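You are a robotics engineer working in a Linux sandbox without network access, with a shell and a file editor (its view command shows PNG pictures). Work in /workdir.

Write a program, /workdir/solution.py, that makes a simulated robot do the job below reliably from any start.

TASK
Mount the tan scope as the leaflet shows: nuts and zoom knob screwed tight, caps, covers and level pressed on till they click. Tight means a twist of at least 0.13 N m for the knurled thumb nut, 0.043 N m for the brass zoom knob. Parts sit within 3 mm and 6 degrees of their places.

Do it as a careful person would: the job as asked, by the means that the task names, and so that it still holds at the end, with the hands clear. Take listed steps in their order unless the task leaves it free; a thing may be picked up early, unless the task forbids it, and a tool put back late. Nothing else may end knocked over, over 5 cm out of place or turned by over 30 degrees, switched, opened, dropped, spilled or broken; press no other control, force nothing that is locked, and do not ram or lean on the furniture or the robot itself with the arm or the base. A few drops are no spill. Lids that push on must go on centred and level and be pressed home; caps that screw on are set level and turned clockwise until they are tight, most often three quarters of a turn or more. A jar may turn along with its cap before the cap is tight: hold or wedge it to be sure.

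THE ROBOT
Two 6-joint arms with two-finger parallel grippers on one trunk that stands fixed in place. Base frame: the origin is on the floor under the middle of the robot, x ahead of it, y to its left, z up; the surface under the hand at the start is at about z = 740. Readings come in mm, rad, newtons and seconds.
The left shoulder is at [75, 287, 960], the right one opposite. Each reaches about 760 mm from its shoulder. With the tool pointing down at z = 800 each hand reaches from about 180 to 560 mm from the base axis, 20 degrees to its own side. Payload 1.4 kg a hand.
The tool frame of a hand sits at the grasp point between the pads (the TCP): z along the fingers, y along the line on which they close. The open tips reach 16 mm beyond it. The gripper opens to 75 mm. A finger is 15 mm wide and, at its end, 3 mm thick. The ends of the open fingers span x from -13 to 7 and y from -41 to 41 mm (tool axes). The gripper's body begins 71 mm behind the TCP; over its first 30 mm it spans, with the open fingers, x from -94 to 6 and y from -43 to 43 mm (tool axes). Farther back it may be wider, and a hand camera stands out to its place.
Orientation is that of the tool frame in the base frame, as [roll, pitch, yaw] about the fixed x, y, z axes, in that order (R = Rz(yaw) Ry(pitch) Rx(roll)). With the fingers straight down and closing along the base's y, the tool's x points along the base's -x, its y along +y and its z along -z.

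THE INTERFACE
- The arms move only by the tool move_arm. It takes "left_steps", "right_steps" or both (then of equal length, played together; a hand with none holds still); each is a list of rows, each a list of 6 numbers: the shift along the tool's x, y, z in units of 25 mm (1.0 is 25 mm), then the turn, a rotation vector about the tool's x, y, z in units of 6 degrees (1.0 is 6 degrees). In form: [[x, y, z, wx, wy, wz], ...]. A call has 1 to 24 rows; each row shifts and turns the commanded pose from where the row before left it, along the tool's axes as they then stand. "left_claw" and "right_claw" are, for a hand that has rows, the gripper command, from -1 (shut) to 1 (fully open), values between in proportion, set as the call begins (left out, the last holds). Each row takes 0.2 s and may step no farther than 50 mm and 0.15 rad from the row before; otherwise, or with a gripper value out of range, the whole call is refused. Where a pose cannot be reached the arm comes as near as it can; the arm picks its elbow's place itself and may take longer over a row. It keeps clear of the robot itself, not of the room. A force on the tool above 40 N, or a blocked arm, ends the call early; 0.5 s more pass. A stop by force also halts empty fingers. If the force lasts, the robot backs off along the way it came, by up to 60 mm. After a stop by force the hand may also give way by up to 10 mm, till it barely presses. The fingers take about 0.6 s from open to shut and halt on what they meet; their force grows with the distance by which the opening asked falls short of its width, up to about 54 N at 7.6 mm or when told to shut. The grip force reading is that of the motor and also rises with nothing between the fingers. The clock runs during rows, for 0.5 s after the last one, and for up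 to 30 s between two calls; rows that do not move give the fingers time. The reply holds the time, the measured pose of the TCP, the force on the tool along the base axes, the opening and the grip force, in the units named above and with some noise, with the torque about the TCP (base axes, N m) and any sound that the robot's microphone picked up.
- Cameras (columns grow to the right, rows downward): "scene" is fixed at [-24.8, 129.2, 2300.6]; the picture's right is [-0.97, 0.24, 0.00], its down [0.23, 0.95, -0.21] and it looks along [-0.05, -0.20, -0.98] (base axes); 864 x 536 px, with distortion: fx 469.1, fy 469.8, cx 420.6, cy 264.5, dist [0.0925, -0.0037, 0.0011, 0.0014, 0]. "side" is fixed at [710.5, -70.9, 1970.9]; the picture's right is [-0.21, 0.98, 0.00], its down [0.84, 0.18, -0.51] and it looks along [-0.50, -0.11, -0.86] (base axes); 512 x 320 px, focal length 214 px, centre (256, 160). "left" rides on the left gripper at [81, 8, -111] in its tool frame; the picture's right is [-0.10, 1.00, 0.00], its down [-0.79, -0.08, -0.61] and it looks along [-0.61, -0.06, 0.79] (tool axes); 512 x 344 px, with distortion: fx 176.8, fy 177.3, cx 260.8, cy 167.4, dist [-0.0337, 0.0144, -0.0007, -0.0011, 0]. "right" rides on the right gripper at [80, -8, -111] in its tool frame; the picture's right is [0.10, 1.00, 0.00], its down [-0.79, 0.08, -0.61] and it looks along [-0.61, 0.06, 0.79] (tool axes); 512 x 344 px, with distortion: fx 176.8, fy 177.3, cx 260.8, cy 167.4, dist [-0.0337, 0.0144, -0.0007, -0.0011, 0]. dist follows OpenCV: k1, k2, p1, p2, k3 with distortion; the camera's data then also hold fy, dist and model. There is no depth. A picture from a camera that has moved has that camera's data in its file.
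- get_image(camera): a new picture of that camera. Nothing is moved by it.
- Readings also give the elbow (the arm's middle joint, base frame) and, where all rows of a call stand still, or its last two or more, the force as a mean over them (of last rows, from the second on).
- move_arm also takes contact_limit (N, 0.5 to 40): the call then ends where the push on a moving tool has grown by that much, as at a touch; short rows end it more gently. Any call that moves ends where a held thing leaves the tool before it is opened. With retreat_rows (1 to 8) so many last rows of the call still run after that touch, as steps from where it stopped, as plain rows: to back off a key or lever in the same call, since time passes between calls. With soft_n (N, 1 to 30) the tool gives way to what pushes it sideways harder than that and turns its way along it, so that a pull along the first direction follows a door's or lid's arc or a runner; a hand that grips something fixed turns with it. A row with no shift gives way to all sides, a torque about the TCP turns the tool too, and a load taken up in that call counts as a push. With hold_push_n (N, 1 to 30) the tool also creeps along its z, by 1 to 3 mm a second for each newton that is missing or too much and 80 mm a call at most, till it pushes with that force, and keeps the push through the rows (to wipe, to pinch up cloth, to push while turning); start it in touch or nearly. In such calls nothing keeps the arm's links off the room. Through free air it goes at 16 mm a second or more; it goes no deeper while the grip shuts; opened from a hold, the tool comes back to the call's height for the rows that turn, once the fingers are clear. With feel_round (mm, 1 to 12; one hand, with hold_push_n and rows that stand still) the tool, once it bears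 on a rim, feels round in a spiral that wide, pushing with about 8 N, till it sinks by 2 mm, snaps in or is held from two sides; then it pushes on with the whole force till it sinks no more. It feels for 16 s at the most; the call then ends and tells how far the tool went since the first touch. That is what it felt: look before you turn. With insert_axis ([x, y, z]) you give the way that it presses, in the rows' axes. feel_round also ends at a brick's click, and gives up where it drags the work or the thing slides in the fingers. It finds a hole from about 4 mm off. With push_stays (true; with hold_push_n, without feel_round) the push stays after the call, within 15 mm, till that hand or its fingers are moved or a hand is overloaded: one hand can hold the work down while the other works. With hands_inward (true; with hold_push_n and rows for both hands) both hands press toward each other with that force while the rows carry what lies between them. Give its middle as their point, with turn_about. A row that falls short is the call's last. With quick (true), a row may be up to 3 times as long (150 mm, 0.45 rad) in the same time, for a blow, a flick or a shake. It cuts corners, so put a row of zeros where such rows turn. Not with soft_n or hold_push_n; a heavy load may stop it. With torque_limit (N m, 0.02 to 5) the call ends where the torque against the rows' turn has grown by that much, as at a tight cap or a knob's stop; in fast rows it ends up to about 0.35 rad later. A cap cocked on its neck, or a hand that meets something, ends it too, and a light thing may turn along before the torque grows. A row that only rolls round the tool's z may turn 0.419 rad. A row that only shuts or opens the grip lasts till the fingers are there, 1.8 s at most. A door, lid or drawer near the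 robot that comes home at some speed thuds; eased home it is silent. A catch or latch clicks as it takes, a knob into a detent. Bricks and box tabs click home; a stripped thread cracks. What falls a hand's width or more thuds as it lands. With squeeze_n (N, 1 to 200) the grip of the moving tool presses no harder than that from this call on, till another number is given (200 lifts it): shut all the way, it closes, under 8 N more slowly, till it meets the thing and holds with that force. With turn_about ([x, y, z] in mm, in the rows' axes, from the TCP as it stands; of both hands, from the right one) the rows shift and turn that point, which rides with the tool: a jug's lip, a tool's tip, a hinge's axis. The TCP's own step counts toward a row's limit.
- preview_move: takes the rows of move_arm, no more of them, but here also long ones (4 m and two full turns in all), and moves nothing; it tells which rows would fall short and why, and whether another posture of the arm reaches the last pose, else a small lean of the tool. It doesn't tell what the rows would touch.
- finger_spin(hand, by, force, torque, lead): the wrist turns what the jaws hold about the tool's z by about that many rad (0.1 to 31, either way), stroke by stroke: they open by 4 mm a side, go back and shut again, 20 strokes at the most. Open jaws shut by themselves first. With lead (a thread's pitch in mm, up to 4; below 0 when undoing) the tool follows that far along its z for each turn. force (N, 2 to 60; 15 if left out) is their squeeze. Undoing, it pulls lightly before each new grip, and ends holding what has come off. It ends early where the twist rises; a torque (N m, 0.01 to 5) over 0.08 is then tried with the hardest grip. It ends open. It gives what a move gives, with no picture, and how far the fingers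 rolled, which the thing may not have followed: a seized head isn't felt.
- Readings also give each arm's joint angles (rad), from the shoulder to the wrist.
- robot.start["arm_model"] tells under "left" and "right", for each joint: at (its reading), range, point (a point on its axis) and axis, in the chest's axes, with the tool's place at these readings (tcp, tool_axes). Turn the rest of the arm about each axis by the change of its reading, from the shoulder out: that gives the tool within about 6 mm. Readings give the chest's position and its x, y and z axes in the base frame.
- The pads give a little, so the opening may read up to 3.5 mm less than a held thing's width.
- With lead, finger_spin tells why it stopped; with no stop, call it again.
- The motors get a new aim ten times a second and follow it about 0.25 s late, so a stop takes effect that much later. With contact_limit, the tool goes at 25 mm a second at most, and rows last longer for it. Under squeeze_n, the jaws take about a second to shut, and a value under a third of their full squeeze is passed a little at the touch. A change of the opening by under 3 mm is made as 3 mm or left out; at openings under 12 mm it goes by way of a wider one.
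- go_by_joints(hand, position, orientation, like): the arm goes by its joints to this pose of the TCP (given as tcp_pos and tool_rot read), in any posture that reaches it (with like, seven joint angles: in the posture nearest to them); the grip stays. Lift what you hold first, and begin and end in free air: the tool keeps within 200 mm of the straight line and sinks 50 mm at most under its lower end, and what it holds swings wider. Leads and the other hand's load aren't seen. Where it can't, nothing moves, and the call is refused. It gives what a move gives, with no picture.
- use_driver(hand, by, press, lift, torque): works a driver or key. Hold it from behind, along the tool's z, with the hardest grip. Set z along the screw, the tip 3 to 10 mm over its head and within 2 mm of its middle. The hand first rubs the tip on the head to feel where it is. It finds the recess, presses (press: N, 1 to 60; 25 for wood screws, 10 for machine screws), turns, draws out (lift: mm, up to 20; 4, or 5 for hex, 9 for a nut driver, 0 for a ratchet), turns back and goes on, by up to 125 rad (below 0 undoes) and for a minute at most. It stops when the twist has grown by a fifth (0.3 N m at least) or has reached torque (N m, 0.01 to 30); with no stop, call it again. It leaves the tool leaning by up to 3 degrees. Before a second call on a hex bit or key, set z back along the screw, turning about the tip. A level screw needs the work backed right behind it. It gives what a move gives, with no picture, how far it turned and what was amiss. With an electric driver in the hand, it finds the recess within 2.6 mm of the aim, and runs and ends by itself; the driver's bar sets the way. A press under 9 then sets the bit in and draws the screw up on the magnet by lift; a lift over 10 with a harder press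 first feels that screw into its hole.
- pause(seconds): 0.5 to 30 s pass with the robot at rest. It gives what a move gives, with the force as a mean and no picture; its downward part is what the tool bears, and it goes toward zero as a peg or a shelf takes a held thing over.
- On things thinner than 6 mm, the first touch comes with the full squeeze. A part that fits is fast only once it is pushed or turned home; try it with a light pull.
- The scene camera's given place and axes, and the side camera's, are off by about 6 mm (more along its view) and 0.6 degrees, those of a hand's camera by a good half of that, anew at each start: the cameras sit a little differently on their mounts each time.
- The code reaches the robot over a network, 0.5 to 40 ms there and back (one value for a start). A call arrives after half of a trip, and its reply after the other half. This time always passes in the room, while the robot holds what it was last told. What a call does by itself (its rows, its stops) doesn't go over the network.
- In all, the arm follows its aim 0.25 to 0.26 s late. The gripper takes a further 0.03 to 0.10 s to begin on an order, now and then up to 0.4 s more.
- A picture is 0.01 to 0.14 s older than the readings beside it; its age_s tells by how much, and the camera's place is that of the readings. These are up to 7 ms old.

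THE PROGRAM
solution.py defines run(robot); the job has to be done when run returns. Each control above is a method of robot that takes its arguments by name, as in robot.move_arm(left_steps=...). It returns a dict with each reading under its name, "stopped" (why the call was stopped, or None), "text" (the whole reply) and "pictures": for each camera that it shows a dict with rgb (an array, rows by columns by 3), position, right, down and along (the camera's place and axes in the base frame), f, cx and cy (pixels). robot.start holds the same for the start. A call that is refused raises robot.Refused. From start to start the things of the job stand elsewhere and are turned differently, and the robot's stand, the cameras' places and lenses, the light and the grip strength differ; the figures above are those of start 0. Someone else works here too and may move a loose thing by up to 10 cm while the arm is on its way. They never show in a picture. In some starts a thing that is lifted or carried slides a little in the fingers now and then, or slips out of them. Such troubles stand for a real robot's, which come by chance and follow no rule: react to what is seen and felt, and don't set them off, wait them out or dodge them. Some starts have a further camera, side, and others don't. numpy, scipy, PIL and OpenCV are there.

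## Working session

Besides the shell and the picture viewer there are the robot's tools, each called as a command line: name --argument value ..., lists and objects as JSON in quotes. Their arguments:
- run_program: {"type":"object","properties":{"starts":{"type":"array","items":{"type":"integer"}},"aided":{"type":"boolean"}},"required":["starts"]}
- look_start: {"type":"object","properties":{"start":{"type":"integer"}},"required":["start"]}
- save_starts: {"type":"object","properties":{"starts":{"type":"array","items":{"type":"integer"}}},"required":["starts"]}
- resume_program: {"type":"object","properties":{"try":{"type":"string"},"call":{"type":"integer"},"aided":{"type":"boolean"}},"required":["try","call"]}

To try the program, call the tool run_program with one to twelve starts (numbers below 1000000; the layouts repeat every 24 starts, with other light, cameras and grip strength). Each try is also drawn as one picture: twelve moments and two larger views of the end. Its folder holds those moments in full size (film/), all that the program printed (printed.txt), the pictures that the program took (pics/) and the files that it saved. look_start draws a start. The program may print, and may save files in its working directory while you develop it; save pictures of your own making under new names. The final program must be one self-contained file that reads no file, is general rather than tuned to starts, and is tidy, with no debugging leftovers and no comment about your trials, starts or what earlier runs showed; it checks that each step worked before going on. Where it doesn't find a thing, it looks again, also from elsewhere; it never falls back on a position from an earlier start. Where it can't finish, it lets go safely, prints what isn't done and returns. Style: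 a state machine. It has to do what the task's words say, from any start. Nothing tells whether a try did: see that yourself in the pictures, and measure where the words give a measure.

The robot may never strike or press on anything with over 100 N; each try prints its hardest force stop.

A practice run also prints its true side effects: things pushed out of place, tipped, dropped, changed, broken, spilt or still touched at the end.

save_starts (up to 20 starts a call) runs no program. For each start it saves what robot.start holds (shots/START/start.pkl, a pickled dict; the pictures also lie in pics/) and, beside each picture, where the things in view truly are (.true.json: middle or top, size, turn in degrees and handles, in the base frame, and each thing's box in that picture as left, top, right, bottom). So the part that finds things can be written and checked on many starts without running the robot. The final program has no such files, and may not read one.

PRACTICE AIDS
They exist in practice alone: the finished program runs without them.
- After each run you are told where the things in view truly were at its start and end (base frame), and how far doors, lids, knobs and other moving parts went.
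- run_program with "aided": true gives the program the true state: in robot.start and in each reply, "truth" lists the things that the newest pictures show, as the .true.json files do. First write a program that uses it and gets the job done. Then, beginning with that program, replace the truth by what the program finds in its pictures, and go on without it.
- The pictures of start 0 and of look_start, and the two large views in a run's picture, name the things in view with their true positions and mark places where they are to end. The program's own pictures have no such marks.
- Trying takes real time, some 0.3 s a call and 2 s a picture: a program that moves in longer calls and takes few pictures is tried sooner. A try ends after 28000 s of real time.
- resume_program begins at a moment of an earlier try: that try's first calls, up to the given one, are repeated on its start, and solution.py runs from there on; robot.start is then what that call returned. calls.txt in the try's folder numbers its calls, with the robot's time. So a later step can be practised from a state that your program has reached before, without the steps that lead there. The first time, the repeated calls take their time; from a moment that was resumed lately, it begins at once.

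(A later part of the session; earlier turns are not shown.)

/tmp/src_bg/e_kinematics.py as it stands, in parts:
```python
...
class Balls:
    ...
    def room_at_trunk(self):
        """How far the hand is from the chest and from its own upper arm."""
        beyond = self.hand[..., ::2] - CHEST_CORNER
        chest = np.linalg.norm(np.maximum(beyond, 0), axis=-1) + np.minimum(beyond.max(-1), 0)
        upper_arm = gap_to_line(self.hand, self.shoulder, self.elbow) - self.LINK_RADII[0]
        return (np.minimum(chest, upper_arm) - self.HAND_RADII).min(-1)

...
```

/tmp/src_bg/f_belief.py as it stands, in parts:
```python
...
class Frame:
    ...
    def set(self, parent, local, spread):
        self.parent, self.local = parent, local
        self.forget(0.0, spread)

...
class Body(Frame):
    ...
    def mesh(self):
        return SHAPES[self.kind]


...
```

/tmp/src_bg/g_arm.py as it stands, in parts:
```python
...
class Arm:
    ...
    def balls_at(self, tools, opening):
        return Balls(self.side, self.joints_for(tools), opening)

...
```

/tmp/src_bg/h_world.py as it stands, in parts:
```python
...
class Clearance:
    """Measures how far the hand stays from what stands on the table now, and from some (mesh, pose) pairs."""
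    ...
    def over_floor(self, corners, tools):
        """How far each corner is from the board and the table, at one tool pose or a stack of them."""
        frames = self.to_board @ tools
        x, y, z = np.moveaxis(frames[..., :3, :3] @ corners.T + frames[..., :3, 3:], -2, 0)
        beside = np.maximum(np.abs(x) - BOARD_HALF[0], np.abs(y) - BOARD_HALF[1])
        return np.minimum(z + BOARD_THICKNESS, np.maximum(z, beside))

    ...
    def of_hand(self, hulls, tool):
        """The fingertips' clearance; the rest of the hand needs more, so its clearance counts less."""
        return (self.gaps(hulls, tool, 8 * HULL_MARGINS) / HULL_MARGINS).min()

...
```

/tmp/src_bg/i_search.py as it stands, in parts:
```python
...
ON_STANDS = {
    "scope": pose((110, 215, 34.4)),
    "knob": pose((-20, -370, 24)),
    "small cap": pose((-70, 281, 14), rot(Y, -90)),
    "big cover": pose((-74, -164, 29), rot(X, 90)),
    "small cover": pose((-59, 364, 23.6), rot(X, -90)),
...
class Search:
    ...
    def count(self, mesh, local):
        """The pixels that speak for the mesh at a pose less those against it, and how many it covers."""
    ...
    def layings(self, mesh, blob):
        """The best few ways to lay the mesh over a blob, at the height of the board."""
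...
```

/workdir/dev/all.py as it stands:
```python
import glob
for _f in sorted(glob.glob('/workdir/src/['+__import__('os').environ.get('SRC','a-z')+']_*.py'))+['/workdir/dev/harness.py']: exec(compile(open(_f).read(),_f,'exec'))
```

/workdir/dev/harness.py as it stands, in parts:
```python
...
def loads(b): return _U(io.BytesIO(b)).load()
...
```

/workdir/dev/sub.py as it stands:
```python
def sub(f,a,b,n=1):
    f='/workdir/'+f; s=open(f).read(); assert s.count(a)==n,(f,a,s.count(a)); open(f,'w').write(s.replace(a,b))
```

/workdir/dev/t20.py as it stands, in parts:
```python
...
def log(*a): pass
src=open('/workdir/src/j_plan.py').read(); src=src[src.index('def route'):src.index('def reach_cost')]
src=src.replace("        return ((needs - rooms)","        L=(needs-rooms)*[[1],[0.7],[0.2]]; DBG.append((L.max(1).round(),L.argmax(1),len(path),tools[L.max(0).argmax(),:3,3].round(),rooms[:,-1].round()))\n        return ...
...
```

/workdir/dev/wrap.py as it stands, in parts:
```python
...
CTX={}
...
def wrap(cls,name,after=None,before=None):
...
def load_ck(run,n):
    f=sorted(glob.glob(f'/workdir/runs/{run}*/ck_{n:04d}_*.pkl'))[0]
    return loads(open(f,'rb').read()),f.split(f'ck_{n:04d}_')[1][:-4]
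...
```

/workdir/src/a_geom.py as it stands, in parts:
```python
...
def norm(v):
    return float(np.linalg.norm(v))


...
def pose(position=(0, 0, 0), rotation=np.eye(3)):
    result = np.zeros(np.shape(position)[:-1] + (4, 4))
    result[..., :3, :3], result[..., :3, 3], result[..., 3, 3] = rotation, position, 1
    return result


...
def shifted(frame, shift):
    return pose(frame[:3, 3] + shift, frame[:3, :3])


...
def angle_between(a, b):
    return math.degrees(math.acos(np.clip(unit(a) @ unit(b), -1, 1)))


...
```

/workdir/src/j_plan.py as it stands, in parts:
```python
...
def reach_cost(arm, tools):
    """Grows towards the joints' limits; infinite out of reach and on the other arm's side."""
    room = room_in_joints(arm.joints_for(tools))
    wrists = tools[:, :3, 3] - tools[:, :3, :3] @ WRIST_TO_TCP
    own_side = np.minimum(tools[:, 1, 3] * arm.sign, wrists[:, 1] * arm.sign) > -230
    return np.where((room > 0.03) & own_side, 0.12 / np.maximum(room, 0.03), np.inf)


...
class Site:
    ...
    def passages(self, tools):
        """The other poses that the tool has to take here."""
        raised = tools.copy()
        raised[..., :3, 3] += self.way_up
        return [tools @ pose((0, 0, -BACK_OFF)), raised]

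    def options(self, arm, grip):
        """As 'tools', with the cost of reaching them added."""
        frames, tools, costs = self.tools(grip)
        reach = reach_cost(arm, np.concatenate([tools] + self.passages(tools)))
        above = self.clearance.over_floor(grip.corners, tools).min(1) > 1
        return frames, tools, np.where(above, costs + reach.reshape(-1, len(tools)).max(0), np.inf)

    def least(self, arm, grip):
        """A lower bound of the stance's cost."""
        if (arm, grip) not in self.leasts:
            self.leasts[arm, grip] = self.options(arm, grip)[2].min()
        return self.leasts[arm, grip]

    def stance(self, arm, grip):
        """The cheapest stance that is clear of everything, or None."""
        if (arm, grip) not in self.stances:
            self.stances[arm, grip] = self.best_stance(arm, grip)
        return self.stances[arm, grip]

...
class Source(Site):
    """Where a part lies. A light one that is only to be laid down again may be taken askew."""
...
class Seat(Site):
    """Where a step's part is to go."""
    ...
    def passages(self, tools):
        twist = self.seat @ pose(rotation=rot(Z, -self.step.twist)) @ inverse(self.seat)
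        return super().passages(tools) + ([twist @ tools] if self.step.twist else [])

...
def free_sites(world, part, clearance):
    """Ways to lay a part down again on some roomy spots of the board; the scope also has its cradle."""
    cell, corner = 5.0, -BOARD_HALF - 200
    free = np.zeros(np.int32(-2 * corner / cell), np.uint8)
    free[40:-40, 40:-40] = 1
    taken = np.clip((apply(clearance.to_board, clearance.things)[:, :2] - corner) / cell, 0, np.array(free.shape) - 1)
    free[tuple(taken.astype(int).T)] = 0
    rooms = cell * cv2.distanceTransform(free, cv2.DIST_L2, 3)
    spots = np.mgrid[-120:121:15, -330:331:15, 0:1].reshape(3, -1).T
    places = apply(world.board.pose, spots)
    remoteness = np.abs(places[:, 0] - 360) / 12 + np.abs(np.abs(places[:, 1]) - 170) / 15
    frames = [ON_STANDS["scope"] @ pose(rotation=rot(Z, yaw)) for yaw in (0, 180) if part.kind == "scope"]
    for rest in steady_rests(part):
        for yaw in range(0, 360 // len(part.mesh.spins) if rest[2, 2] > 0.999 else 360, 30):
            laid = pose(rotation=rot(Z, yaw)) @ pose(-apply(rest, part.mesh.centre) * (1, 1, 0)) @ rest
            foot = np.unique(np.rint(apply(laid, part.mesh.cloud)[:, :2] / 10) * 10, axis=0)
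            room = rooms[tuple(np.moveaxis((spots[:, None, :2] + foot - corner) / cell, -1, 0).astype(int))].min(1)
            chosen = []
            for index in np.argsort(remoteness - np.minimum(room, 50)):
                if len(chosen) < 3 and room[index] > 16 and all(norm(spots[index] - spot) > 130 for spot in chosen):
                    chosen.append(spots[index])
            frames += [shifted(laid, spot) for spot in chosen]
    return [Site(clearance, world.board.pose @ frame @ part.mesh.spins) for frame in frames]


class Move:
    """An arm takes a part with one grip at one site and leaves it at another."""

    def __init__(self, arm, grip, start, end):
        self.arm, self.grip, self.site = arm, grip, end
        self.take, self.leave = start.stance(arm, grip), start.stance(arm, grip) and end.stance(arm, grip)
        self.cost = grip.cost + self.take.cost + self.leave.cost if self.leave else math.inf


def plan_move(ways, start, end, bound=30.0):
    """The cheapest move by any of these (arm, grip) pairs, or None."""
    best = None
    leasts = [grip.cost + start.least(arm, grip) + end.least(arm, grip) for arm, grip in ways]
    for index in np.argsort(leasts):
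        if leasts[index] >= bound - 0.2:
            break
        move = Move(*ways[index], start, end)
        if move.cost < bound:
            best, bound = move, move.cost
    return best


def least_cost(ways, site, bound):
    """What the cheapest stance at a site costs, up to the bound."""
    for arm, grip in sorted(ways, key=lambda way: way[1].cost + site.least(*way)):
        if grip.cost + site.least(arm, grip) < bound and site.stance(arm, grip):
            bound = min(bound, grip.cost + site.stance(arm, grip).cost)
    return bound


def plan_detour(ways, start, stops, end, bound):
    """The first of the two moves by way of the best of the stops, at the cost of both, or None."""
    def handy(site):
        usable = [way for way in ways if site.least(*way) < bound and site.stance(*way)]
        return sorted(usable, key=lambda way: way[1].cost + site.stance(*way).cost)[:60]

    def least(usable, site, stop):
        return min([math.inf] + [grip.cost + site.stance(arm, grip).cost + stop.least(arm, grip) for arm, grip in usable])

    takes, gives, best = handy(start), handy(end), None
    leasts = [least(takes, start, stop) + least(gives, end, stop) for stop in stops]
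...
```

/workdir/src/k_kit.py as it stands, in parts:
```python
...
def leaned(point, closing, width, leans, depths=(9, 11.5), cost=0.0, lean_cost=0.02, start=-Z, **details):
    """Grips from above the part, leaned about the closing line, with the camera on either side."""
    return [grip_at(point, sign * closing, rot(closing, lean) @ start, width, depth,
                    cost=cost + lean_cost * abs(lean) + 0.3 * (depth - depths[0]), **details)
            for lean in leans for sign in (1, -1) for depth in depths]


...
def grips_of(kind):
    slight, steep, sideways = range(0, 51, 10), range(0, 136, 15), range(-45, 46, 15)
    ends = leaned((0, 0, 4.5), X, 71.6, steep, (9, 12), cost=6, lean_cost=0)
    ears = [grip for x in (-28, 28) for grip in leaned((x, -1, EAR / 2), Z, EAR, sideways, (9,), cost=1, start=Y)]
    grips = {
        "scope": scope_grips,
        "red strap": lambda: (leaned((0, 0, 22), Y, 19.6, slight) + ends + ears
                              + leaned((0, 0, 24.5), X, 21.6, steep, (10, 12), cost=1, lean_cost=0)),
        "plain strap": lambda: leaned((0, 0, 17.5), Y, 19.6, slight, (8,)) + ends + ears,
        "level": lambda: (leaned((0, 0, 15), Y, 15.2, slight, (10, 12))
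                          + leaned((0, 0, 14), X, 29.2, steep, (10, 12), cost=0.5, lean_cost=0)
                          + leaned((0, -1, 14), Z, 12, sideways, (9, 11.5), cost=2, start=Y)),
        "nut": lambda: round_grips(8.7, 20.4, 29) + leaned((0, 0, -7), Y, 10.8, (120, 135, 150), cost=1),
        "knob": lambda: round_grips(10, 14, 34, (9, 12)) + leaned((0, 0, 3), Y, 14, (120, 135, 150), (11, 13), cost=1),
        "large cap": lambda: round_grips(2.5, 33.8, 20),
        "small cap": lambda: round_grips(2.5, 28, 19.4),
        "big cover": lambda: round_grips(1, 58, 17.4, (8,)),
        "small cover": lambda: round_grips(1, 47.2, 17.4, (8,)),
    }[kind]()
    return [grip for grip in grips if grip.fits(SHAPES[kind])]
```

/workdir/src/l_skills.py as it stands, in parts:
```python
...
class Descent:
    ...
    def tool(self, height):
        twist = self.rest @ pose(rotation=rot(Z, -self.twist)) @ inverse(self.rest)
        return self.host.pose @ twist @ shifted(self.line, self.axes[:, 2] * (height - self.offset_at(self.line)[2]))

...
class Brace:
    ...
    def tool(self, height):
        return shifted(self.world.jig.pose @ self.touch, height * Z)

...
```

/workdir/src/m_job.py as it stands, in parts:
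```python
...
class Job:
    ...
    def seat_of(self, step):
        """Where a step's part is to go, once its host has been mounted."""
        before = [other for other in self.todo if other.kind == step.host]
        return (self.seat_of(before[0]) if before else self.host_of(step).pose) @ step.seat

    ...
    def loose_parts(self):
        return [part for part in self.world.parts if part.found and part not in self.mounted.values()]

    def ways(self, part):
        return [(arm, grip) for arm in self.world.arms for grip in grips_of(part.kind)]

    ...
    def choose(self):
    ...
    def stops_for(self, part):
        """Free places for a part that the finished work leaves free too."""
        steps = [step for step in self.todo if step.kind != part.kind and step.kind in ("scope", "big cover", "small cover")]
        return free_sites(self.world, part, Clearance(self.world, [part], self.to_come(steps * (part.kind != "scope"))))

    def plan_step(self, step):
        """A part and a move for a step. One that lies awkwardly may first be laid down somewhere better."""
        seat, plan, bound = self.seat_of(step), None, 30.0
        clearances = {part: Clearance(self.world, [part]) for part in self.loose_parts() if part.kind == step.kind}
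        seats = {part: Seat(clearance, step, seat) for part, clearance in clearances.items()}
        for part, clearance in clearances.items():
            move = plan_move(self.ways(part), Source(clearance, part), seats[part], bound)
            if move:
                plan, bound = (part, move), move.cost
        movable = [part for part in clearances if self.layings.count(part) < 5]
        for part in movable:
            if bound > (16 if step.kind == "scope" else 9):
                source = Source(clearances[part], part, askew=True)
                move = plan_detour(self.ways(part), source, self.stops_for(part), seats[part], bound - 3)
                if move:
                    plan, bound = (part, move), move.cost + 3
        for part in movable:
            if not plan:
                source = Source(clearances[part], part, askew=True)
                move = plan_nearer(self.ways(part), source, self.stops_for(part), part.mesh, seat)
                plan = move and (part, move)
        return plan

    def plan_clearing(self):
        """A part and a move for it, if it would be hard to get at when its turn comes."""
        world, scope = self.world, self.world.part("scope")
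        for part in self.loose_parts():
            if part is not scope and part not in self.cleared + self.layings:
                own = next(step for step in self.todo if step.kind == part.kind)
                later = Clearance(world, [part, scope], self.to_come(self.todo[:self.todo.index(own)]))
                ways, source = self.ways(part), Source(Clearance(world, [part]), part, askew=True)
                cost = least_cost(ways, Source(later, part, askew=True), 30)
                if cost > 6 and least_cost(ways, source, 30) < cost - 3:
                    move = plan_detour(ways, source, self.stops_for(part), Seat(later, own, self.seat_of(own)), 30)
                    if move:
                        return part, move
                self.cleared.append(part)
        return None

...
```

```bash
cd /workdir; export OMP_NUM_THREADS=1; grep -n "plan small cap\|TROUBLE\|confirm small" runs/026_start8/log.txt | cut -c1-230 | head -14; grep -n "plan small cap" runs/026_start{7,10,1}/log.txt | cut -c1-230;  ls runs/026_start8/ck_*choose* | tail -22 | head -10
```

```text
993:  plan small cap [-71. 282.  15.] left Site cost 2.1 (0.6 0.6 0.9) w 28 take z,x [-0.01  0.01 -1.  ] [-1.   -0.01  0.01] leave [ 0.01 -0.09 -1.  ] [-0.97 -0.26  0.01] 1.3s
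1003:  confirm small cap True True bel [-71.2 282.3  14.7] true [-70 281  14] y-89 t90 0.3s
1036:  confirm small cap True True bel [ 16.1 266.6  14. ] true [ 16 265  14] y-75 t90 0.3s
1038:  plan small cap [ 16. 267.  14.] left Site cost 2.1 (0.0 1.0 1.1) w 28 take z,x [ 0.01 -0.09 -1.  ] [-0.96 -0.27  0.01] leave [ 0.01 -0.09 -1.  ] [-0.97 -0.25  0.01] 1.4s
1048:  confirm small cap True True bel [ 16.2 266.3  14. ] true [ 16 265  14] y-75 t90 0.3s
1081:  confirm small cap True True bel [ 13.9 271.3  13.9] true [ 14 270  14] y-75 t90 0.3s
1083:  plan small cap [ 14. 271.  14.] left Site cost 2.1 (0.0 1.1 1.1) w 28 take z,x [ 0.01 -0.09 -1.  ] [-0.96 -0.26  0.02] leave [ 0.01 -0.09 -1.  ] [-0.97 -0.25  0.01] 1.3s
1093:  confirm small cap True True bel [ 13.8 271.1  13.9] true [ 14 270  14] y-75 t90 0.3s
1126:  confirm small cap True True bel [ 16.4 267.7  14. ] true [ 16 267  14] y-75 t90 0.2s
1128:  plan small cap [ 16. 268.  14.] left Site cost 2.1 (0.0 1.0 1.1) w 28 take z,x [ 0.01 -0.09 -1.  ] [-0.96 -0.26  0.01] leave [ 0.01 -0.09 -1.  ] [-0.97 -0.26  0.01] 1.3s
1138:  confirm small cap True True bel [ 16.5 267.5  14. ] true [ 16 267  14] y-75 t90 0.2s
1171:  confirm small cap True True bel [ 15.6 270.6  13.9] true [ 16 270  14] y-74 t90 0.2s
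1173:  plan small cap [ 16. 271.  14.] left Site cost 2.1 (0.0 1.1 1.1) w 28 take z,x [ 0.01 -0.09 -1.  ] [-0.96 -0.27  0.01] leave [ 0.01 -0.09 -1.  ] [-0.97 -0.26  0.01] 1.3s
1183:  confirm small cap True True bel [ 15.6 270.5  13.9] true [ 16 270  14] y-74 t90 0.2s
runs/026_start7/log.txt:947:  plan small cap [-71. 282.  14.] left Site cost 12.7 (2.0 0.4 0.3) w 19.4 take z,x [-0.02 -0.18 -0.98] [ 0.01 -0.98  0.18] leave [ 0.29 -0.3  -0.91] [-0.65  0.64 -0.41] 1.1s
runs/026_start7/log.txt:991:  plan small cap [ 14. 255.  14.] left Seat cost 9.7 (0.6 4.4 4.7) w 28 take z,x [-0.22 -0.51 -0.83] [-0.71 -0.51  0.49] leave [ 0.48  0.31 -0.82] [ 0.87 -0.15  0.46] 1.0s
runs/026_start10/log.txt:900:  plan small cap [-71. 282.  14.] left Site cost 7.9 (0.6 0.5 0.8) w 28 take z,x [-0.01  0.   -1.  ] [-1.   -0.03  0.01] leave [ 0.07 -0.02 -1.  ] [0.23 0.97 0.  ] 1.3s
runs/026_start10/log.txt:945:  plan small cap [ 19. 284.  14.] left Seat cost 6.3 (0.6 1.2 4.6) w 28 take z,x [-0.01 -0.35 -0.94] [-0.23 -0.91  0.34] leave [ 0.34  0.01 -0.94] [0.94 0.03 0.34] 0.3s
runs/026_start1/log.txt:893:  plan small cap [-71. 282.  14.] left Seat cost 7.9 (0.6 4.2 3.1) w 28 take z,x [ 0.49 -0.   -0.87] [-0.87  0.03 -0.49] leave [ 0.5  -0.01 -0.87] [-0.87  0.02 -0.5 ] 0.2s
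runs/026_start8/ck_0250_choose.pkl
runs/026_start8/ck_0362_choose.pkl
runs/026_start8/ck_0391_choose.pkl
runs/026_start8/ck_0498_choose.pkl
runs/026_start8/ck_0688_choose.pkl
runs/026_start8/ck_0859_choose.pkl
runs/026_start8/ck_0899_choose.pkl
runs/026_start8/ck_0930_choose.pkl
runs/026_start8/ck_0959_choose.pkl
runs/026_start8/ck_0987_choose.pkl
```

```bash
cd /workdir; export OMP_NUM_THREADS=1; cat > dev/t21.py <<'EOF'
exec(open('/workdir/dev/all.py').read()); exec(open('/workdir/dev/wrap.py').read())
def log(*a): pass
j=loads(open('/workdir/runs/026_start8/ck_0899_choose.pkl','rb').read()); w=j.world; step=j.todo[0]; print(step.name)
part=w.part('small cap'); cl=Clearance(w,[part]); S=Seat(cl,step,j.seat_of(step))
rows=[]
for arm,grip in j.ways(part):
    frames,tools,costs=S.options(arm,grip)
    for i in np.flatnonzero(costs<20):
        poses=[tools[i]]+S.passages(tools[i])
        gap=min(cl.of_hand(grip.hulls,t) for t in poses)
        if gap>1:
            rooms=arm.balls_at(np.array(poses),grip.opening).room_at_trunk()
            rows.append((costs[i],arm.side,grip.width,round(gap,1),rooms.round(),tools[i][:3,2],tools[i][:3,0]))
print(len(rows))
for r in sorted(rows,key=lambda r:-r[4].min())[:12]: print(r)
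EOF
python3 dev/t21.py; cat src/e_kinematics.py | sed -n 55,105p
```

```text
small cap
177
(np.float64(3.9049351101830547), 'right', 28, np.float64(3.1), array([31., 25., 13.]), array([ 0.5 , -0.3 , -0.81]), array([0.87, 0.18, 0.47]))
(np.float64(3.683455224832704), 'right', 28, np.float64(3.7), array([32., 25., 12.]), array([ 0.5 , -0.3 , -0.81]), array([0.87, 0.18, 0.47]))
(np.float64(3.683455224832704), 'right', 28, np.float64(3.7), array([32., 25., 12.]), array([ 0.5 , -0.3 , -0.81]), array([0.87, 0.18, 0.47]))
(np.float64(3.6629521137648373), 'right', 28, np.float64(2.5), array([26., 25.,  8.]), array([ 0.5 ,  0.43, -0.75]), array([ 0.87, -0.24,  0.43]))
(np.float64(3.5965742913823897), 'right', 28, np.float64(3.0), array([26., 24.,  8.]), array([ 0.5 ,  0.43, -0.75]), array([ 0.87, -0.24,  0.43]))
(np.float64(3.5965742913823897), 'right', 28, np.float64(3.8), array([26., 24.,  8.]), array([ 0.5 ,  0.43, -0.75]), array([ 0.87, -0.24,  0.43]))
(np.float64(2.399635815237752), 'right', 28, np.float64(2.2), array([25., 24.,  7.]), array([ 0.5 , -0.43, -0.75]), array([0.87, 0.26, 0.43]))
(np.float64(2.399635815237752), 'right', 28, np.float64(3.8), array([25., 24.,  7.]), array([ 0.5 , -0.43, -0.75]), array([0.87, 0.26, 0.43]))
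(np.float64(2.4659820433304036), 'right', 28, np.float64(1.7), array([25., 25.,  6.]), array([ 0.5 , -0.43, -0.75]), array([0.87, 0.26, 0.43]))
(np.float64(1.0714025312817572), 'left', 28, np.float64(2.1), array([23., 26., -1.]), array([ 0.5 ,  0.  , -0.87]), array([-0.87, -0.01, -0.5 ]))
(np.float64(1.071472100356229), 'left', 28, np.float64(3.0), array([23., 26., -1.]), array([ 0.5 ,  0.  , -0.87]), array([-0.87, -0.01, -0.5 ]))
(np.float64(1.0926793748585173), 'left', 28, np.float64(1.5), array([23., 26., -1.]), array([ 0.5 ,  0.15, -0.85]), array([-0.87,  0.08, -0.49]))
    shoulder = np.arctan2(out, up) - np.arctan2(forearm * np.sin(bend), UPPER_ARM + forearm * np.cos(bend))
    elbow = bend + math.atan2(FOREARM[2], FOREARM[0])
    return np.stack([swing, shoulder, elbow - np.maximum(fold - 1, 0), pitch + math.pi - shoulder - elbow,
                     -np.arcsin(np.clip(aside[..., 2], -1, 1)), np.arctan2(aside[..., 0], aside[..., 1])], -1)


def room_in_joints(joints):
    """Distance to the nearest joint limit; a nearly straight elbow counts as one."""
    room = np.minimum(joints - LOWEST, HIGHEST - joints)
    room[..., 2] = np.minimum(room[..., 2], (joints[..., 2] - LOWEST[2] - 0.1) / 3)
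    return room.min(-1)


class Balls:
    """An arm as a cluster of balls, at one set of joint angles or a stack of them."""

    HAND_RADII, LINK_RADII = np.array([18, 18, 52, 52, 42, 28]), np.array([54, 54, 54, 50, 45, 45, 45])

    def __init__(self, side, joints, opening):
        tool, points, _ = chain(side, joints)
        hand = np.array([(-15, opening / 2, -10, 1), (-15, -opening / 2, -10, 1), (-44, 14, -92, 1), (-44, -14, -92, 1),
                         (-44, 0, -166, 1), (72, 0, -132, 1)])
        self.hand = hand @ tool[..., :3, :].swapaxes(-1, -2)
        self.shoulder, self.elbow, knuckle = (points[..., k:k + 1, :] for k in (1, 2, 3))
        self.links = np.concatenate([self.shoulder + (self.elbow - self.shoulder) * k / 4 for k in (1, 2, 3, 4)]
                                    + [self.elbow + (knuckle - self.elbow) * k / 3 for k in (1, 2, 3)], -2)

    def room_at_trunk(self):
        """How far the hand is from the chest and from its own upper arm."""
        beyond = self.hand[..., ::2] - CHEST_CORNER
        chest = np.linalg.norm(np.maximum(beyond, 0), axis=-1) + np.minimum(beyond.max(-1), 0)
        upper_arm = gap_to_line(self.hand, self.shoulder, self.elbow) - self.LINK_RADII[0]
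        return (np.minimum(chest, upper_arm) - self.HAND_RADII).min(-1)

    def room_beside(self, other):
        mine, theirs = (np.concatenate([balls.hand, balls.links], -2) for balls in (self, other))
        radii = np.r_[self.HAND_RADII, self.LINK_RADII]
        return (np.linalg.norm(mine[..., None, :] - theirs, axis=-1) - radii[:, None] - radii).min((-1, -2))


def gravity_torques(tool, points, axes, load):
    """N m on each joint from the links' weight and a load (kg) at the fingers."""
    masses = [(1, 1.47, points[1:3].mean(0)), (2, 0.98, points[2:4].mean(0)), (3, 0.87, points[4]),
              (5, 0.7, apply(tool, (-41, 0, -91))), (5, load, tool[:3, 3])]
    torques = np.zeros(6)
    for last, mass, centre in masses:
        moments = (np.cross(centre - points, -Z) * axes).sum(1)
        torques[:last + 1] += 9.81e-3 * mass * moments[:last + 1]
    return torques
```

```bash
cd /workdir; export OMP_NUM_THREADS=1; cat > dev/t21.py <<'EOF'
exec(open('/workdir/dev/all.py').read()); exec(open('/workdir/dev/wrap.py').read())
def log(*a): pass
j=loads(open('/workdir/runs/026_start8/ck_0899_choose.pkl','rb').read()); w=j.world; step=j.todo[0]; print(step.name)
part=w.part('small cap'); cl=Clearance(w,[part]); S=Seat(cl,step,j.seat_of(step))
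gives=[(a,g) for a,g in j.ways(part) if S.stance(a,g)]
for a,g in gives: s=S.stance(a,g); print(a.side,g.cost,g.local[:3,2],g.local[:3,0],round(s.cost,1),s.tool[:3,2],s.tool[:3,0])
stops=j.stops_for(part); print(len(stops))
print(sorted({tuple(s.frames[0][:2,3].round(-1).astype(int).tolist()) for s in stops}))
src=Source(cl,part,True)
R=[]
for s in stops:
    m2=plan_move(gives,s,S,60); m1=plan_move(j.ways(part),src,s,60)
    if m2: R.append((round(m2.cost,1),m1 and round(m1.cost,1),s.frames[0][:3,3].round(),s.frames[0][:3,2]))
for r in sorted(R,key=lambda r:r[0])[:10]: print(r)
print(w.board.pose[:3,3],j.layings.count(part),part.pose[:3,3])
EOF
python3 dev/t21.py
```

```text
small cap
right 0.0 [-0.87  0.   -0.5 ] [ 0.5   0.   -0.87] 7.1 [ 0.5  -0.3  -0.81] [0.87 0.18 0.47]
right 0.6 [-0.87  0.   -0.5 ] [ 0.5   0.   -0.87] 6.5 [ 0.5  -0.3  -0.81] [0.87 0.18 0.47]
right 3.0 [-0.87  0.   -0.5 ] [ 0.5   0.   -0.87] 6.5 [ 0.5  -0.3  -0.81] [0.87 0.18 0.47]
39
[(290, 200), (290, 220), (290, 230), (290, 250), (380, 310), (400, 310), (400, 320), (400, 340), (440, -190), (440, -170)]
(np.float64(9.0), None, array([ 442., -171.,  763.]), array([-0.26, -0.96,  0.  ]))
(np.float64(9.3), None, array([ 442., -186.,  763.]), array([ 0.26, -0.97, -0.  ]))
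(np.float64(13.4), None, array([ 442., -171.,  763.]), array([ 0.7 , -0.71, -0.01]))
[383.25  69.03 749.25] 0 [313.28 351.66 764.38]
```

```bash
cd /workdir; export OMP_NUM_THREADS=1; grep -n "plan level\|confirm level\|STATE choose level\|STATE set_aside\|STATE carry level" runs/026_start4/log.txt | cut -c1-210 | head -18
```

```text
388:STATE set_aside far left nut call 363 t 483 cpu 65
547:STATE set_aside near right nut call 513 t 732 cpu 83
699:STATE set_aside near left nut call 648 t 953 cpu 93
1195:STATE choose level call 1113 t 1602 cpu 119
1206:STATE choose level call 1121 t 1616 cpu 122
1217:STATE choose level call 1128 t 1626 cpu 124
1218:  plan level [ 168. -336.   -4.] right Site cost 17.4 (1.1 11.8 4.6) w 29.2 take z,x [ 0.39  0.3  -0.87] [-0.7  -0.51 -0.49] leave [ 0.23  0.44 -0.87] [-0.44 -0.75 -0.49] 1.2s
1228:STATE set_aside level call 1140 t 1638 cpu 126
1251:  confirm level True True bel [  60.6 -240.6    7.7] true [  61 -240    8] y-121 t90 0.3s
1252:STATE choose level call 1161 t 1654 cpu 127
1253:  plan level [  55. -249.    8.] right Site cost 5.4 (1.1 2.3 2.0) w 29.2 take z,x [ 0.12  0.22 -0.97] [-0.51 -0.82 -0.26] leave [ 0.21 -0.13 -0.97] [-0.84  0.48 -0.25] 1.2s
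1259:  confirm level True True bel [  60.4 -240.7    7.8] true [  61 -240    8] y-121 t90 0.3s
1267:STATE set_aside level call 1169 t 1663 cpu 129
1287:  confirm level True True bel [  60.7 -224.7    7.8] true [  61 -224    8] y149 t90 0.2s
1288:STATE choose level call 1184 t 1677 cpu 130
1289:  plan level [  52. -220.    8.] right Site cost 3.2 (1.1 1.1 1.1) w 29.2 take z,x [-0.01  0.   -1.  ] [-0.87  0.49  0.01] leave [-0.01  0.   -1.  ] [-0.51  0.86  0.01] 1.2s
1295:  confirm level True True bel [  60.7 -224.9    7.9] true [  61 -224    8] y149 t90 0.2s
1303:STATE set_aside level call 1192 t 1686 cpu 132
```

```bash
cd /workdir; export OMP_NUM_THREADS=1; cat > dev/t22.py <<'EOF'
exec(open('/workdir/dev/all.py').read()); exec(open('/workdir/dev/wrap.py').read())
def log(*a): pass
j=loads(open('/workdir/runs/026_start4/ck_1184_choose.pkl','rb').read()); w=j.world; step=j.todo[0]; print(step.name)
part=w.part('level'); cl=Clearance(w,[part]); S=Seat(cl,step,j.seat_of(step))
gives=[(a,g) for a,g in j.ways(part) if S.stance(a,g)]
print('grips',len(grips_of('level')),sorted({(g.width,round(angle_between(g.local[:3,2],-Z))) for g in grips_of('level')}))
print('gives',sorted({(a.side,g.width,round(angle_between(g.local[:3,2],-Z))) for a,g in gives}))
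src=Source(cl,part)
print('takes',sorted({(a.side,g.width,round(angle_between(g.local[:3,2],-Z))) for a,g in j.ways(part) if src.stance(a,g)}))
stops=j.stops_for(part); print(len(stops))
for up in (0,1):
  st=[s for s in stops if (s.frames[0][2,2]>0.9)==up]
  print(up,len(st),sorted({(a.side,g.width,round(angle_between(g.local[:3,2],-Z))) for a,g in j.ways(part) if any(s.stance(a,g) for s in st)}))
g=[g for g in grips_of('level') if g.width==29.2 and abs(angle_between(g.local[:3,2],-Z)-45)<1]
for k in g:
    t=(part.pose@part.mesh.spins)@k.local
    print(k.local[:3,0],k.local[:3,2],cl.over_floor(k.corners,t).min(1),reach_cost(w.arms[1],t))
EOF
python3 dev/t22.py
```

```text
level
grips 64 [(15.2, 0), (15.2, 10), (15.2, 20), (15.2, 30), (15.2, 40), (15.2, 50), (29.2, 0), (29.2, 15), (29.2, 30), (29.2, 45), (29.2, 60), (29.2, 75), (29.2, 90), (29.2, 105), (29.2, 120), (29.2, 135)]
gives [('left', 15.2, 30), ('right', 15.2, 0), ('right', 15.2, 10), ('right', 15.2, 20), ('right', 15.2, 30)]
takes [('right', 29.2, 90), ('right', 29.2, 105)]
54
0 36 [('left', 29.2, 60), ('left', 29.2, 75), ('left', 29.2, 90), ('left', 29.2, 105), ('left', 29.2, 120), ('right', 29.2, 60), ('right', 29.2, 75), ('right', 29.2, 90), ('right', 29.2, 105), ('right', 29.2, 120)]
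1 18 [('left', 15.2, 0), ('left', 15.2, 10), ('left', 15.2, 20), ('left', 15.2, 30), ('left', 15.2, 40), ('left', 15.2, 50), ('left', 29.2, 0), ('left', 29.2, 15), ('left', 29.2, 30), ('left', 29.2, 45), ('right', 15.2, 0), ('right', 15.2, 10), ('right', 15.2, 20), ('right', 15.2, 30), ('right', 15.2, 40), ('right', 15.2, 50), ('right', 29.2, 0), ('right', 29.2, 15), ('right', 29.2, 30), ('right', 29.2, 45)]
[-0.    0.71  0.71] [ 0.    0.71 -0.71] [  -0.46 -208.99] [inf inf]
[-0.    0.71  0.71] [ 0.    0.71 -0.71] [   0.96 -210.4 ] [inf inf]
[ 0.   -0.71 -0.71] [ 0.    0.71 -0.71] [ -11.61 -153.94] [inf inf]
[ 0.   -0.71 -0.71] [ 0.    0.71 -0.71] [ -10.19 -155.35] [inf inf]
```

```bash
cd /workdir; export OMP_NUM_THREADS=1; cat > /tmp/p4.py <<'EOF'
exec(open('/workdir/dev/sub.py').read())
f='/workdir/src/j_plan.py'; s=open(f).read()
s=s[:s.index('class Move:')]+'''class Move:
    """An arm takes a part with one grip at one site and leaves it at another."""

    def __init__(self, arm, grip, start, end, cost):
        self.arm, self.grip, self.site, self.cost = arm, grip, end, cost
        self.take, self.leave = start.stance(arm, grip), end.stance(arm, grip)


def cheapest_chain(costs, stages):
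    """Costs are per site and way. Gives the least sum over one site of each stage, where each move
    keeps to one way, and the (site, way) entries that make it up."""
    totals, trail = np.zeros(1), []
    for here, there in zip(stages, stages[1:]):
        leaving = totals[:, None] + costs[here]
        arriving = leaving.min(0) + costs[there]
        totals = arriving.min(1)
        trail.append((here, there, leaving.argmin(0), arriving.argmin(1)))
    index, entries = 0, []
    for here, there, origins, choices in trail[::-1]:
        way = choices[index]
        entries = [(here[origins[way]], way), (there[index], way)] + entries
        index = origins[way]
    return totals[0], entries


def plan_moves(ways, start, end, bound, stops=(), layings=0):
    """The first move of the cheapest way to the end, at the cost of all its moves, or None. The part is laid down
    at so many of the stops. Costs begin as lower bounds and are worked out only along the way that looks best."""
    sites = [start, end, *stops]
    stages = [[0]] + [np.arange(2, len(sites))] * layings + [[1]]
    shares = np.array([grip.cost / 2 for _, grip in ways])
    costs = shares + np.array([[site.least(*way) if site in (start, end) else 0 for way in ways] for site in sites])
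    guessed, known = set(), set()
    while len(known) < 4000 and all(map(len, stages)):
        total, entries = cheapest_chain(costs, stages)
        vague = [entry for entry in entries if entry not in known]
        if total + 3 * layings >= bound:
            break
        if not vague:
            return Move(*ways[entries[0][1]], start, sites[entries[1][0]], total + 3 * layings)
        site, way = min(vague)
        if site > 1 and way not in guessed:
            guessed.add(way)
            costs[2:, way] += [stop.least(*ways[way]) + 0.3 for stop in stops]
        else:
            known.add((site, way))
            stance = sites[site].stance(*ways[way])
            costs[site, way] = shares[way] + stance.cost if stance else math.inf
    return None


def least_cost(ways, site, bound):
    """What the cheapest stance at a site costs, up to the bound."""
    for arm, grip in sorted(ways, key=lambda way: way[1].cost + site.least(*way)):
        if grip.cost + site.least(arm, grip) < bound and site.stance(arm, grip):
            bound = min(bound, grip.cost + site.stance(arm, grip).cost)
    return bound


'''
open(f,'w').write(s)
f='src/j_plan.py'
sub(f,'''            chosen = []
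            for index in np.argsort(remoteness - np.minimum(room, 50)):
                if len(chosen) < 3 and room[index] > 16 and all(norm(spots[index] - spot) > 130 for spot in chosen):
                    chosen.append(spots[index])
            frames += [shifted(laid, spot) for spot in chosen]
''','''            for lane in np.unique(lanes[room > 16]):
                merit = np.where((room > 16) & (lanes == lane), np.minimum(room, 50) - remoteness, -np.inf)
                frames.append(shifted(laid, spots[merit.argmax()]))
''')
sub(f,'''    frames = [ON_STANDS["scope"]''','''    lanes = np.digitize(places[:, 1], (-220, -80, 80, 220))
    frames = [ON_STANDS["scope"]''')
sub(f,'''    """Ways to lay a part down again on some roomy spots of the board; the scope also has its cradle."""''',
'''    """Ways to lay a part down again on roomy spots all along the board; the scope also has its cradle."""''')
f='src/m_job.py'
s=open('/workdir/'+f).read()
a=s.index('    def plan_step'); b=s.index('    def plan_clearing')
s=s[:a]+'''    def plan_step(self, step):
        """A part and a move for a step. One that lies awkwardly is first laid down somewhere better."""
        plan, bound = None, 30.0
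        parts = [part for part in self.loose_parts() if part.kind == step.kind]
        seats = {part: Seat(Clearance(self.world, [part]), step, self.seat_of(step)) for part in parts}
        for layings, bearable in enumerate((0, 16 if step.kind == "scope" else 9, 29)):
            for part, seat in seats.items():
                if bound > bearable and self.layings.count(part) + layings < 7:
                    source, stops = Source(seat.clearance, part, askew=layings > 0), layings and self.stops_for(part)
                    move = plan_moves(self.ways(part), source, seat, bound if plan else 30 + 10 * layings, stops or (), layings)
                    if move:
                        plan, bound = (part, move), move.cost
        return plan

'''+s[b:]
open('/workdir/'+f,'w').write(s)
sub(f,'''move = plan_detour(ways, source, self.stops_for(part), Seat(later, own, self.seat_of(own)), 30)''','''move = plan_moves(ways, source, Seat(later, own, self.seat_of(own)), 35, self.stops_for(part), 1)''')
sub('src/k_kit.py','''                          + leaned((0, -1, 14), Z, 12, sideways, (9, 11.5), cost=2, start=Y)),
''','''                          + leaned((0, -2.5, 15.5), X, 29.2, (37, 40, 50, 53, 56), (11, 12.5), cost=1, lean_cost=0)),
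''')
EOF
python3 /tmp/p4.py; cat > dev/t23.py <<'EOF'
exec(open('/workdir/dev/all.py').read()); exec(open('/workdir/dev/wrap.py').read())
def log(*a): print(*[str(x) for x in a]) if a[0]=='  plan' else 0
def save(*a): pass
class R: n=0; t=0; truth=None
CTX['rec']=R()
for f in sys.argv[1:]:
    run,n=f.split(':'); j,state=load_ck(run+'/../'+run,int(n)); CTX['job']=j; print(f,j.todo[0].name,end=' ')
    try: j.choose()
    except Trouble as e: print('TROUBLE',e)
EOF
sed -i "s#f'/workdir/runs/{run}\*/ck_{n:04d}_\*.pkl'#f'/workdir/runs/{run}/ck_{n:04d}_*.pkl'#" dev/wrap.py; python3 dev/t23.py 026_start8:899 026_start4:1128 026_start4:1161 026_start4:1184 | sed -E 's/ +/ /g' | cut -c1-220
```

```text
026_start8:899 small cap plan small cap [-71. 282. 15.] left Site cost 18.5 (2.0 0.4 3.8) w 19.4 take z,x [-0.01 0.01 -1. ] [-0.01 1. 0.01] leave [ 0.4 0.11 -0.91] [-0.88 -0.23 -0.41] 1.2s
026_start4:1128 level plan level [ 168. -336. -4.] right Site cost 35.4 (1.1 11.8 4.7) w 29.2 take z,x [ 0.39 0.3 -0.87] [-0.7 -0.51 -0.49] leave [ 0.23 0.44 -0.87] [-0.44 -0.75 -0.49] 2.4s
026_start4:1161 level plan level [ 55. -249. 8.] right Site cost 21.6 (1.1 2.3 2.1) w 29.2 take z,x [ 0.12 0.22 -0.97] [-0.51 -0.82 -0.26] leave [-0.01 -0.26 -0.97] [-0.01 0.97 -0.26] 2.5s
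026_start4:1184 level plan level [ 52. -220. 8.] right Site cost 19.3 (1.1 1.1 1.0) w 29.2 take z,x [-0.01 0. -1. ] [-0.87 0.49 0.01] leave [-0.01 0. -1. ] [-0.01 1. 0. ] 2.4s
```

```bash
cd /workdir; export OMP_NUM_THREADS=1; for s in 1 3 5 7; do python3 dev/t23.py $(ls runs/026_start$s/ck_*choose.pkl | sed -E 's#runs/(026_start[0-9]+)/ck_0*([0-9]+)_.*#\1:\2#') 2>&1 | sed -E 's/ +/ /g; s/ take z.*\] / /; s/026_start//' | awk '/Site|TROUBLE/ || $NF+0>2.5' | cut -c1-150 > /tmp/o$s.txt & [ $s = 3 ] && wait; done; wait; cat /tmp/o{1,3,5,7}.txt; grep -h "plan .*Site" runs/026_start{1,3,5,7}/log.txt | sed -E 's/ +/ /g; s/ take z.*\] / /' | cut -c1-100
```

```text
1:9 scope plan scope [110. 216. 35.] left Seat cost 1.9 (0.6 0.8 0.5) w 48.4 2.8s
1:345 near right nut plan nut [-74. 19. 11.] left Site cost 9.3 (0.6 1.7 1.7) w 20.4 3.3s
1:493 near left nut plan nut [-74. 20. 11.] left Site cost 9.4 (0.6 1.8 1.7) w 20.4 2.0s
1:988 level plan level [ 12. -188. 0.] right Site cost 7.9 (0.5 1.4 0.7) w 29.2 0.7s
3:10 scope plan scope [110. 216. 34.] left Seat cost 1.0 (0.0 0.6 0.4) w 48.4 2.6s
3:198 far right nut plan nut [-102. -323. 10.] right Site cost 8.5 (0.6 1.0 1.0) w 20.4 4.1s
3:422 far left nut plan nut [ 38. -260. 11.] right Site cost 8.8 (0.6 1.0 1.2) w 20.4 1.5s
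3:980 near left nut plan nut [ 160. -157. 11.] right Site cost 13.7 (0.6 5.1 2.5) w 20.4 1.2s
5:280 far left nut plan nut [ 63. -353. 11.] right Site cost 8.8 (0.6 1.3 1.2) w 20.4 1.7s
5:539 near left nut plan nut [ 100. -455. -2.] right Site cost 14.0 (0.6 5.2 2.5) w 20.4 2.1s
7:10 scope plan scope [109. 216. 34.] left Seat cost 1.4 (0.4 0.5 0.5) w 48.4 2.6s
7:355 near right nut plan nut [ -60. -401. 12.] right Site cost 9.9 (2.0 1.2 0.4) w 29 4.7s
7:363 near right nut plan nut [ -60. -401. 11.] right Site cost 10.0 (2.0 1.2 0.4) w 29 4.1s
7:517 near left nut plan nut [ -60. -401. 12.] right Site cost 9.4 (2.0 1.2 0.4) w 29 2.0s
7:524 near left nut plan nut [ -60. -401. 11.] right Site cost 9.6 (2.0 1.4 0.4) w 29 2.1s
7:847 small cap plan small cap [-71. 282. 14.] left Site cost 11.8 (0.6 0.6 0.8) w 28 1.0s
 plan nut [ 145. -126. 11.] right Site cost 7.0 (2.8 1.1 0.4) w 29 3.1s
 plan nut [-74. 20. 11.] left Site cost 7.6 (0.6 1.8 1.6) w 20.4 1.5s
 plan level [ 12. -188. 0.] right Site cost 4.9 (0.5 1.4 0.7) w 29.2 0.7s
 plan nut [-102. -323. 10.] right Site cost 6.1 (2.0 0.2 0.7) w 29 5.2s
 plan nut [-140. -111. 11.] left Site cost 5.4 (2.0 0.3 0.5) w 29 2.8s
 plan nut [ 160. -157. 11.] right Site cost 10.7 (0.6 5.1 2.5) w 20.4 0.9s
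 plan nut [ 63. -353. 11.] right Site cost 6.0 (0.6 1.3 1.0) w 20.4 1.4s
 plan nut [ 100. -455. -2.] right Site cost 12.1 (0.6 5.2 2.6) w 20.4 1.3s
 plan nut [-131. -106. 11.] left Site cost 8.3 (0.6 2.3 2.2) w 20.4 4.2s
 plan nut [-92. -28. 10.] left Site cost 7.8 (0.6 3.0 0.9) w 20.4 4.1s
 plan nut [ -60. -401. 12.] right Site cost 8.6 (0.6 1.3 3.4) w 20.4 2.1s
 plan nut [ -60. -401. 11.] right Site cost 8.7 (0.6 1.4 3.4) w 20.4 1.9s
 plan small cap [-71. 282. 14.] left Site cost 12.7 (2.0 0.4 0.3) w 19.4 1.1s
```

```bash
cd /workdir; grep -n "discover\|TROUBLE\|STATE search" runs/026_start0/log.txt | cut -c1-260 | head -12; grep -n "discover\|TROUBLE\|STATE search" runs/026_start9/log.txt | cut -c1-260 | head -8; ls runs/026_start0/pics | head -30 | tr '\n' ' '; cat dev/ovv.py | head -30
```

```text
4:STATE search scope call 0 t 0 cpu 1
13:  discover 4 False ['plain strap'] 33.6s | BAD nut at [138. -88.  10.] d50 tilt 90/90; BAD level at [ 158. -420.    5.] d9 tilt 7/0; miss nut[ 121 -135]; miss plain strap[157 -93]
16:  discover 3 False ['plain strap'] 3.9s | []
19:  discover 4 False ['plain strap'] 4.7s | []
22:  discover 4 False ['plain strap'] 2.6s | []
25:  discover 4 False ['plain strap'] 2.3s | []
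28:  discover 4 False ['plain strap'] 2.4s | []
31:  discover 4 True [] 2.0s | ['bel [-204.7 -222.    -3.3] true [157 -93   6] y-99 t13']
215:TROUBLE choose no way to take the plain strap to its place
219:STATE search plain strap call 190 t 239 cpu 71
224:  discover 2 False ['plain strap'] 0.8s | []
233:  discover 4 False ['plain strap'] 2.5s | []
4:STATE search scope call 0 t 0 cpu 1
13:  discover 4 False ['plain strap'] 16.6s | miss plain strap[ 179 -442]
16:  discover 3 False ['plain strap'] 0.5s | []
19:  discover 4 False ['plain strap'] 1.3s | []
22:  discover 4 False ['plain strap'] 0.9s | []
25:  discover 4 False ['plain strap'] 0.3s | []
28:  discover 4 False ['plain strap'] 1.6s | []
31:  discover 4 False ['plain strap'] 0.5s | []
000_left.json 000_left.png 000_right.json 000_right.png 000_scene.json 000_scene.png 000_side.json 000_side.png 003_left.json 003_left.png 006_left.json 006_left.png 010_right.json 010_right.png 012_right.json 012_right.png 015_right.json 015_right.png 018_right.json 018_right.png 021_right.json 021_right.png 024_right.json 024_right.png 027_right.json 027_right.png 030_right.json 030_right.png 033_right.json 033_right.png # overlay viewer: ovv.py RUN n[,n..] [kind-to-zoom] [half] [scale]
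exec(open('/workdir/dev/all.py').read())
def load_view(run,n):
    d=glob.glob(f'/workdir/runs/{run}*')[0]; f=glob.glob(f'{d}/v_{n:04d}_*.pkl')[0]; side=f[:-4].split('_')[-1]
    bodies,openings,gain=loads(open(f,'rb').read())
    if run not in _C: _C[run]={c[0]:c for c in calls(run) if c[1]=='get_image'}
    data=dict(_C[run][n][3]['pictures'][side]); 
    ps=sorted((p for p in glob.glob(f'{d}/pics/*.png') if not os.path.basename(p).startswith('000')),key=lambda p:int(os.path.basename(p).split('_')[0]))
    p=ps[sorted(_C[run]).index(n)+len(ps)-len(_C[run])]; assert side in p
    data['rgb']=cv2.imread(p)[...,::-1]
    pic=Picture(data); pic.balance(gain if gain is not None else np.ones(3))
    k=iter(openings); scene=[(hand_shape(round(next(k),1)) if kind=='hand' else SHAPES[kind],fr) for kind,fr in bodies]
    return pic,scene,[b[0] for b in bodies]
_C={}
def draw(pic,scene,kinds,focus=None,half=40,sc=5,g=.6,marks=True):
    if focus is None: crop=(0,0,512,344)
    else:
        i=focus if isinstance(focus,int) else min((i for i,k in enumerate(kinds) if k==focus),key=lambda i:norm(scene[i][1][:3,3]-(0,-20,130)))
        c=pic.pixels(flatten(apply(scene[i][1],scene[i][0].centre))).round().astype(int); c=np.clip(c,half,(512-half,344-half)); crop=(c[0]-half,c[1]-half,c[0]+half,c[1]+half)
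    im=(255*(pic.rgb[crop[1]:crop[3],crop[0]:crop[2],::-1]/255)**g).astype(np.uint8); im=cv2.resize(im,None,fx=sc,fy=sc,interpolation=cv2.INTER_CUBIC)
    E=Edges(pic,scene,[i for i,k in enumerate(kinds) if k!='table'],3,1.5 if sc>2 else 2.5)
    if len(E.flat) and marks:
        m,c=E.match(np.zeros(len(E.flat)),1.5)
        for p,cc,mm in zip((pic.pixels(E.flat)-crop[:2]+.5)*sc-.5,c,m): cv2.circle(im,(int(round(p[0])),int(round(p[1]))),0 if sc<4 else 1,(0,255,0) if cc>.3 and abs(mm)<.7 else (0,0,255),-1)
    return im[::-1,::-1].copy()
if __name__=='__main__':
    run=sys.argv[1]; ns=[int(x) for x in sys.argv[2].split(',')]; focus=sys.argv[3] if len(sys.argv)>3 and sys.argv[3]!='-' else None
    half=int(sys.argv[4]) if len(sys.argv)>4 else 40; sc=int(sys.argv[5]) if len(sys.argv)>5 else (5 if focus else 2)
    ims=[draw(*load_view(run,n),focus,half,sc) for n in ns]
    grid(ims,min(len(ims),max(1,1300//ims[0].shape[1])))
```

```bash
cd /workdir; export OMP_NUM_THREADS=1; python3 - <<'EOF'
import cv2,numpy as np
ims=[cv2.imread(f'/workdir/runs/{r}/pics/{n}.png')[::-1,::-1] for r,n in (('026_start0','010_right'),('026_start0','012_right'),('026_start9','010_right'),('026_start9','012_right')) if cv2.imread(f'/workdir/runs/{r}/pics/{n}.png') is not None]
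print(len(ims))
ims=[cv2.resize(i,None,fx=1.4,fy=1.4,interpolation=cv2.INTER_CUBIC) for i in ims]
while len(ims)%2: ims.append(ims[0]*0)
cv2.imwrite('/tmp/g.png',np.vstack([np.hstack(ims[i:i+2]) for i in range(0,len(ims),2)]))
EOF
ls runs/026_start9/pics | head -18 | grep png | tr '\n' ' '
```

```text
3
000_left.png 000_right.png 000_scene.png 000_side.png 002_left.png 004_left.png 008_right.png 010_right.png 013_right.png [ WARN:0@0.043] global loadsave.cpp:275 findDecoder imread_('/workdir/runs/026_start9/pics/012_right.png'): can't open/read file: check file path/integrity
```

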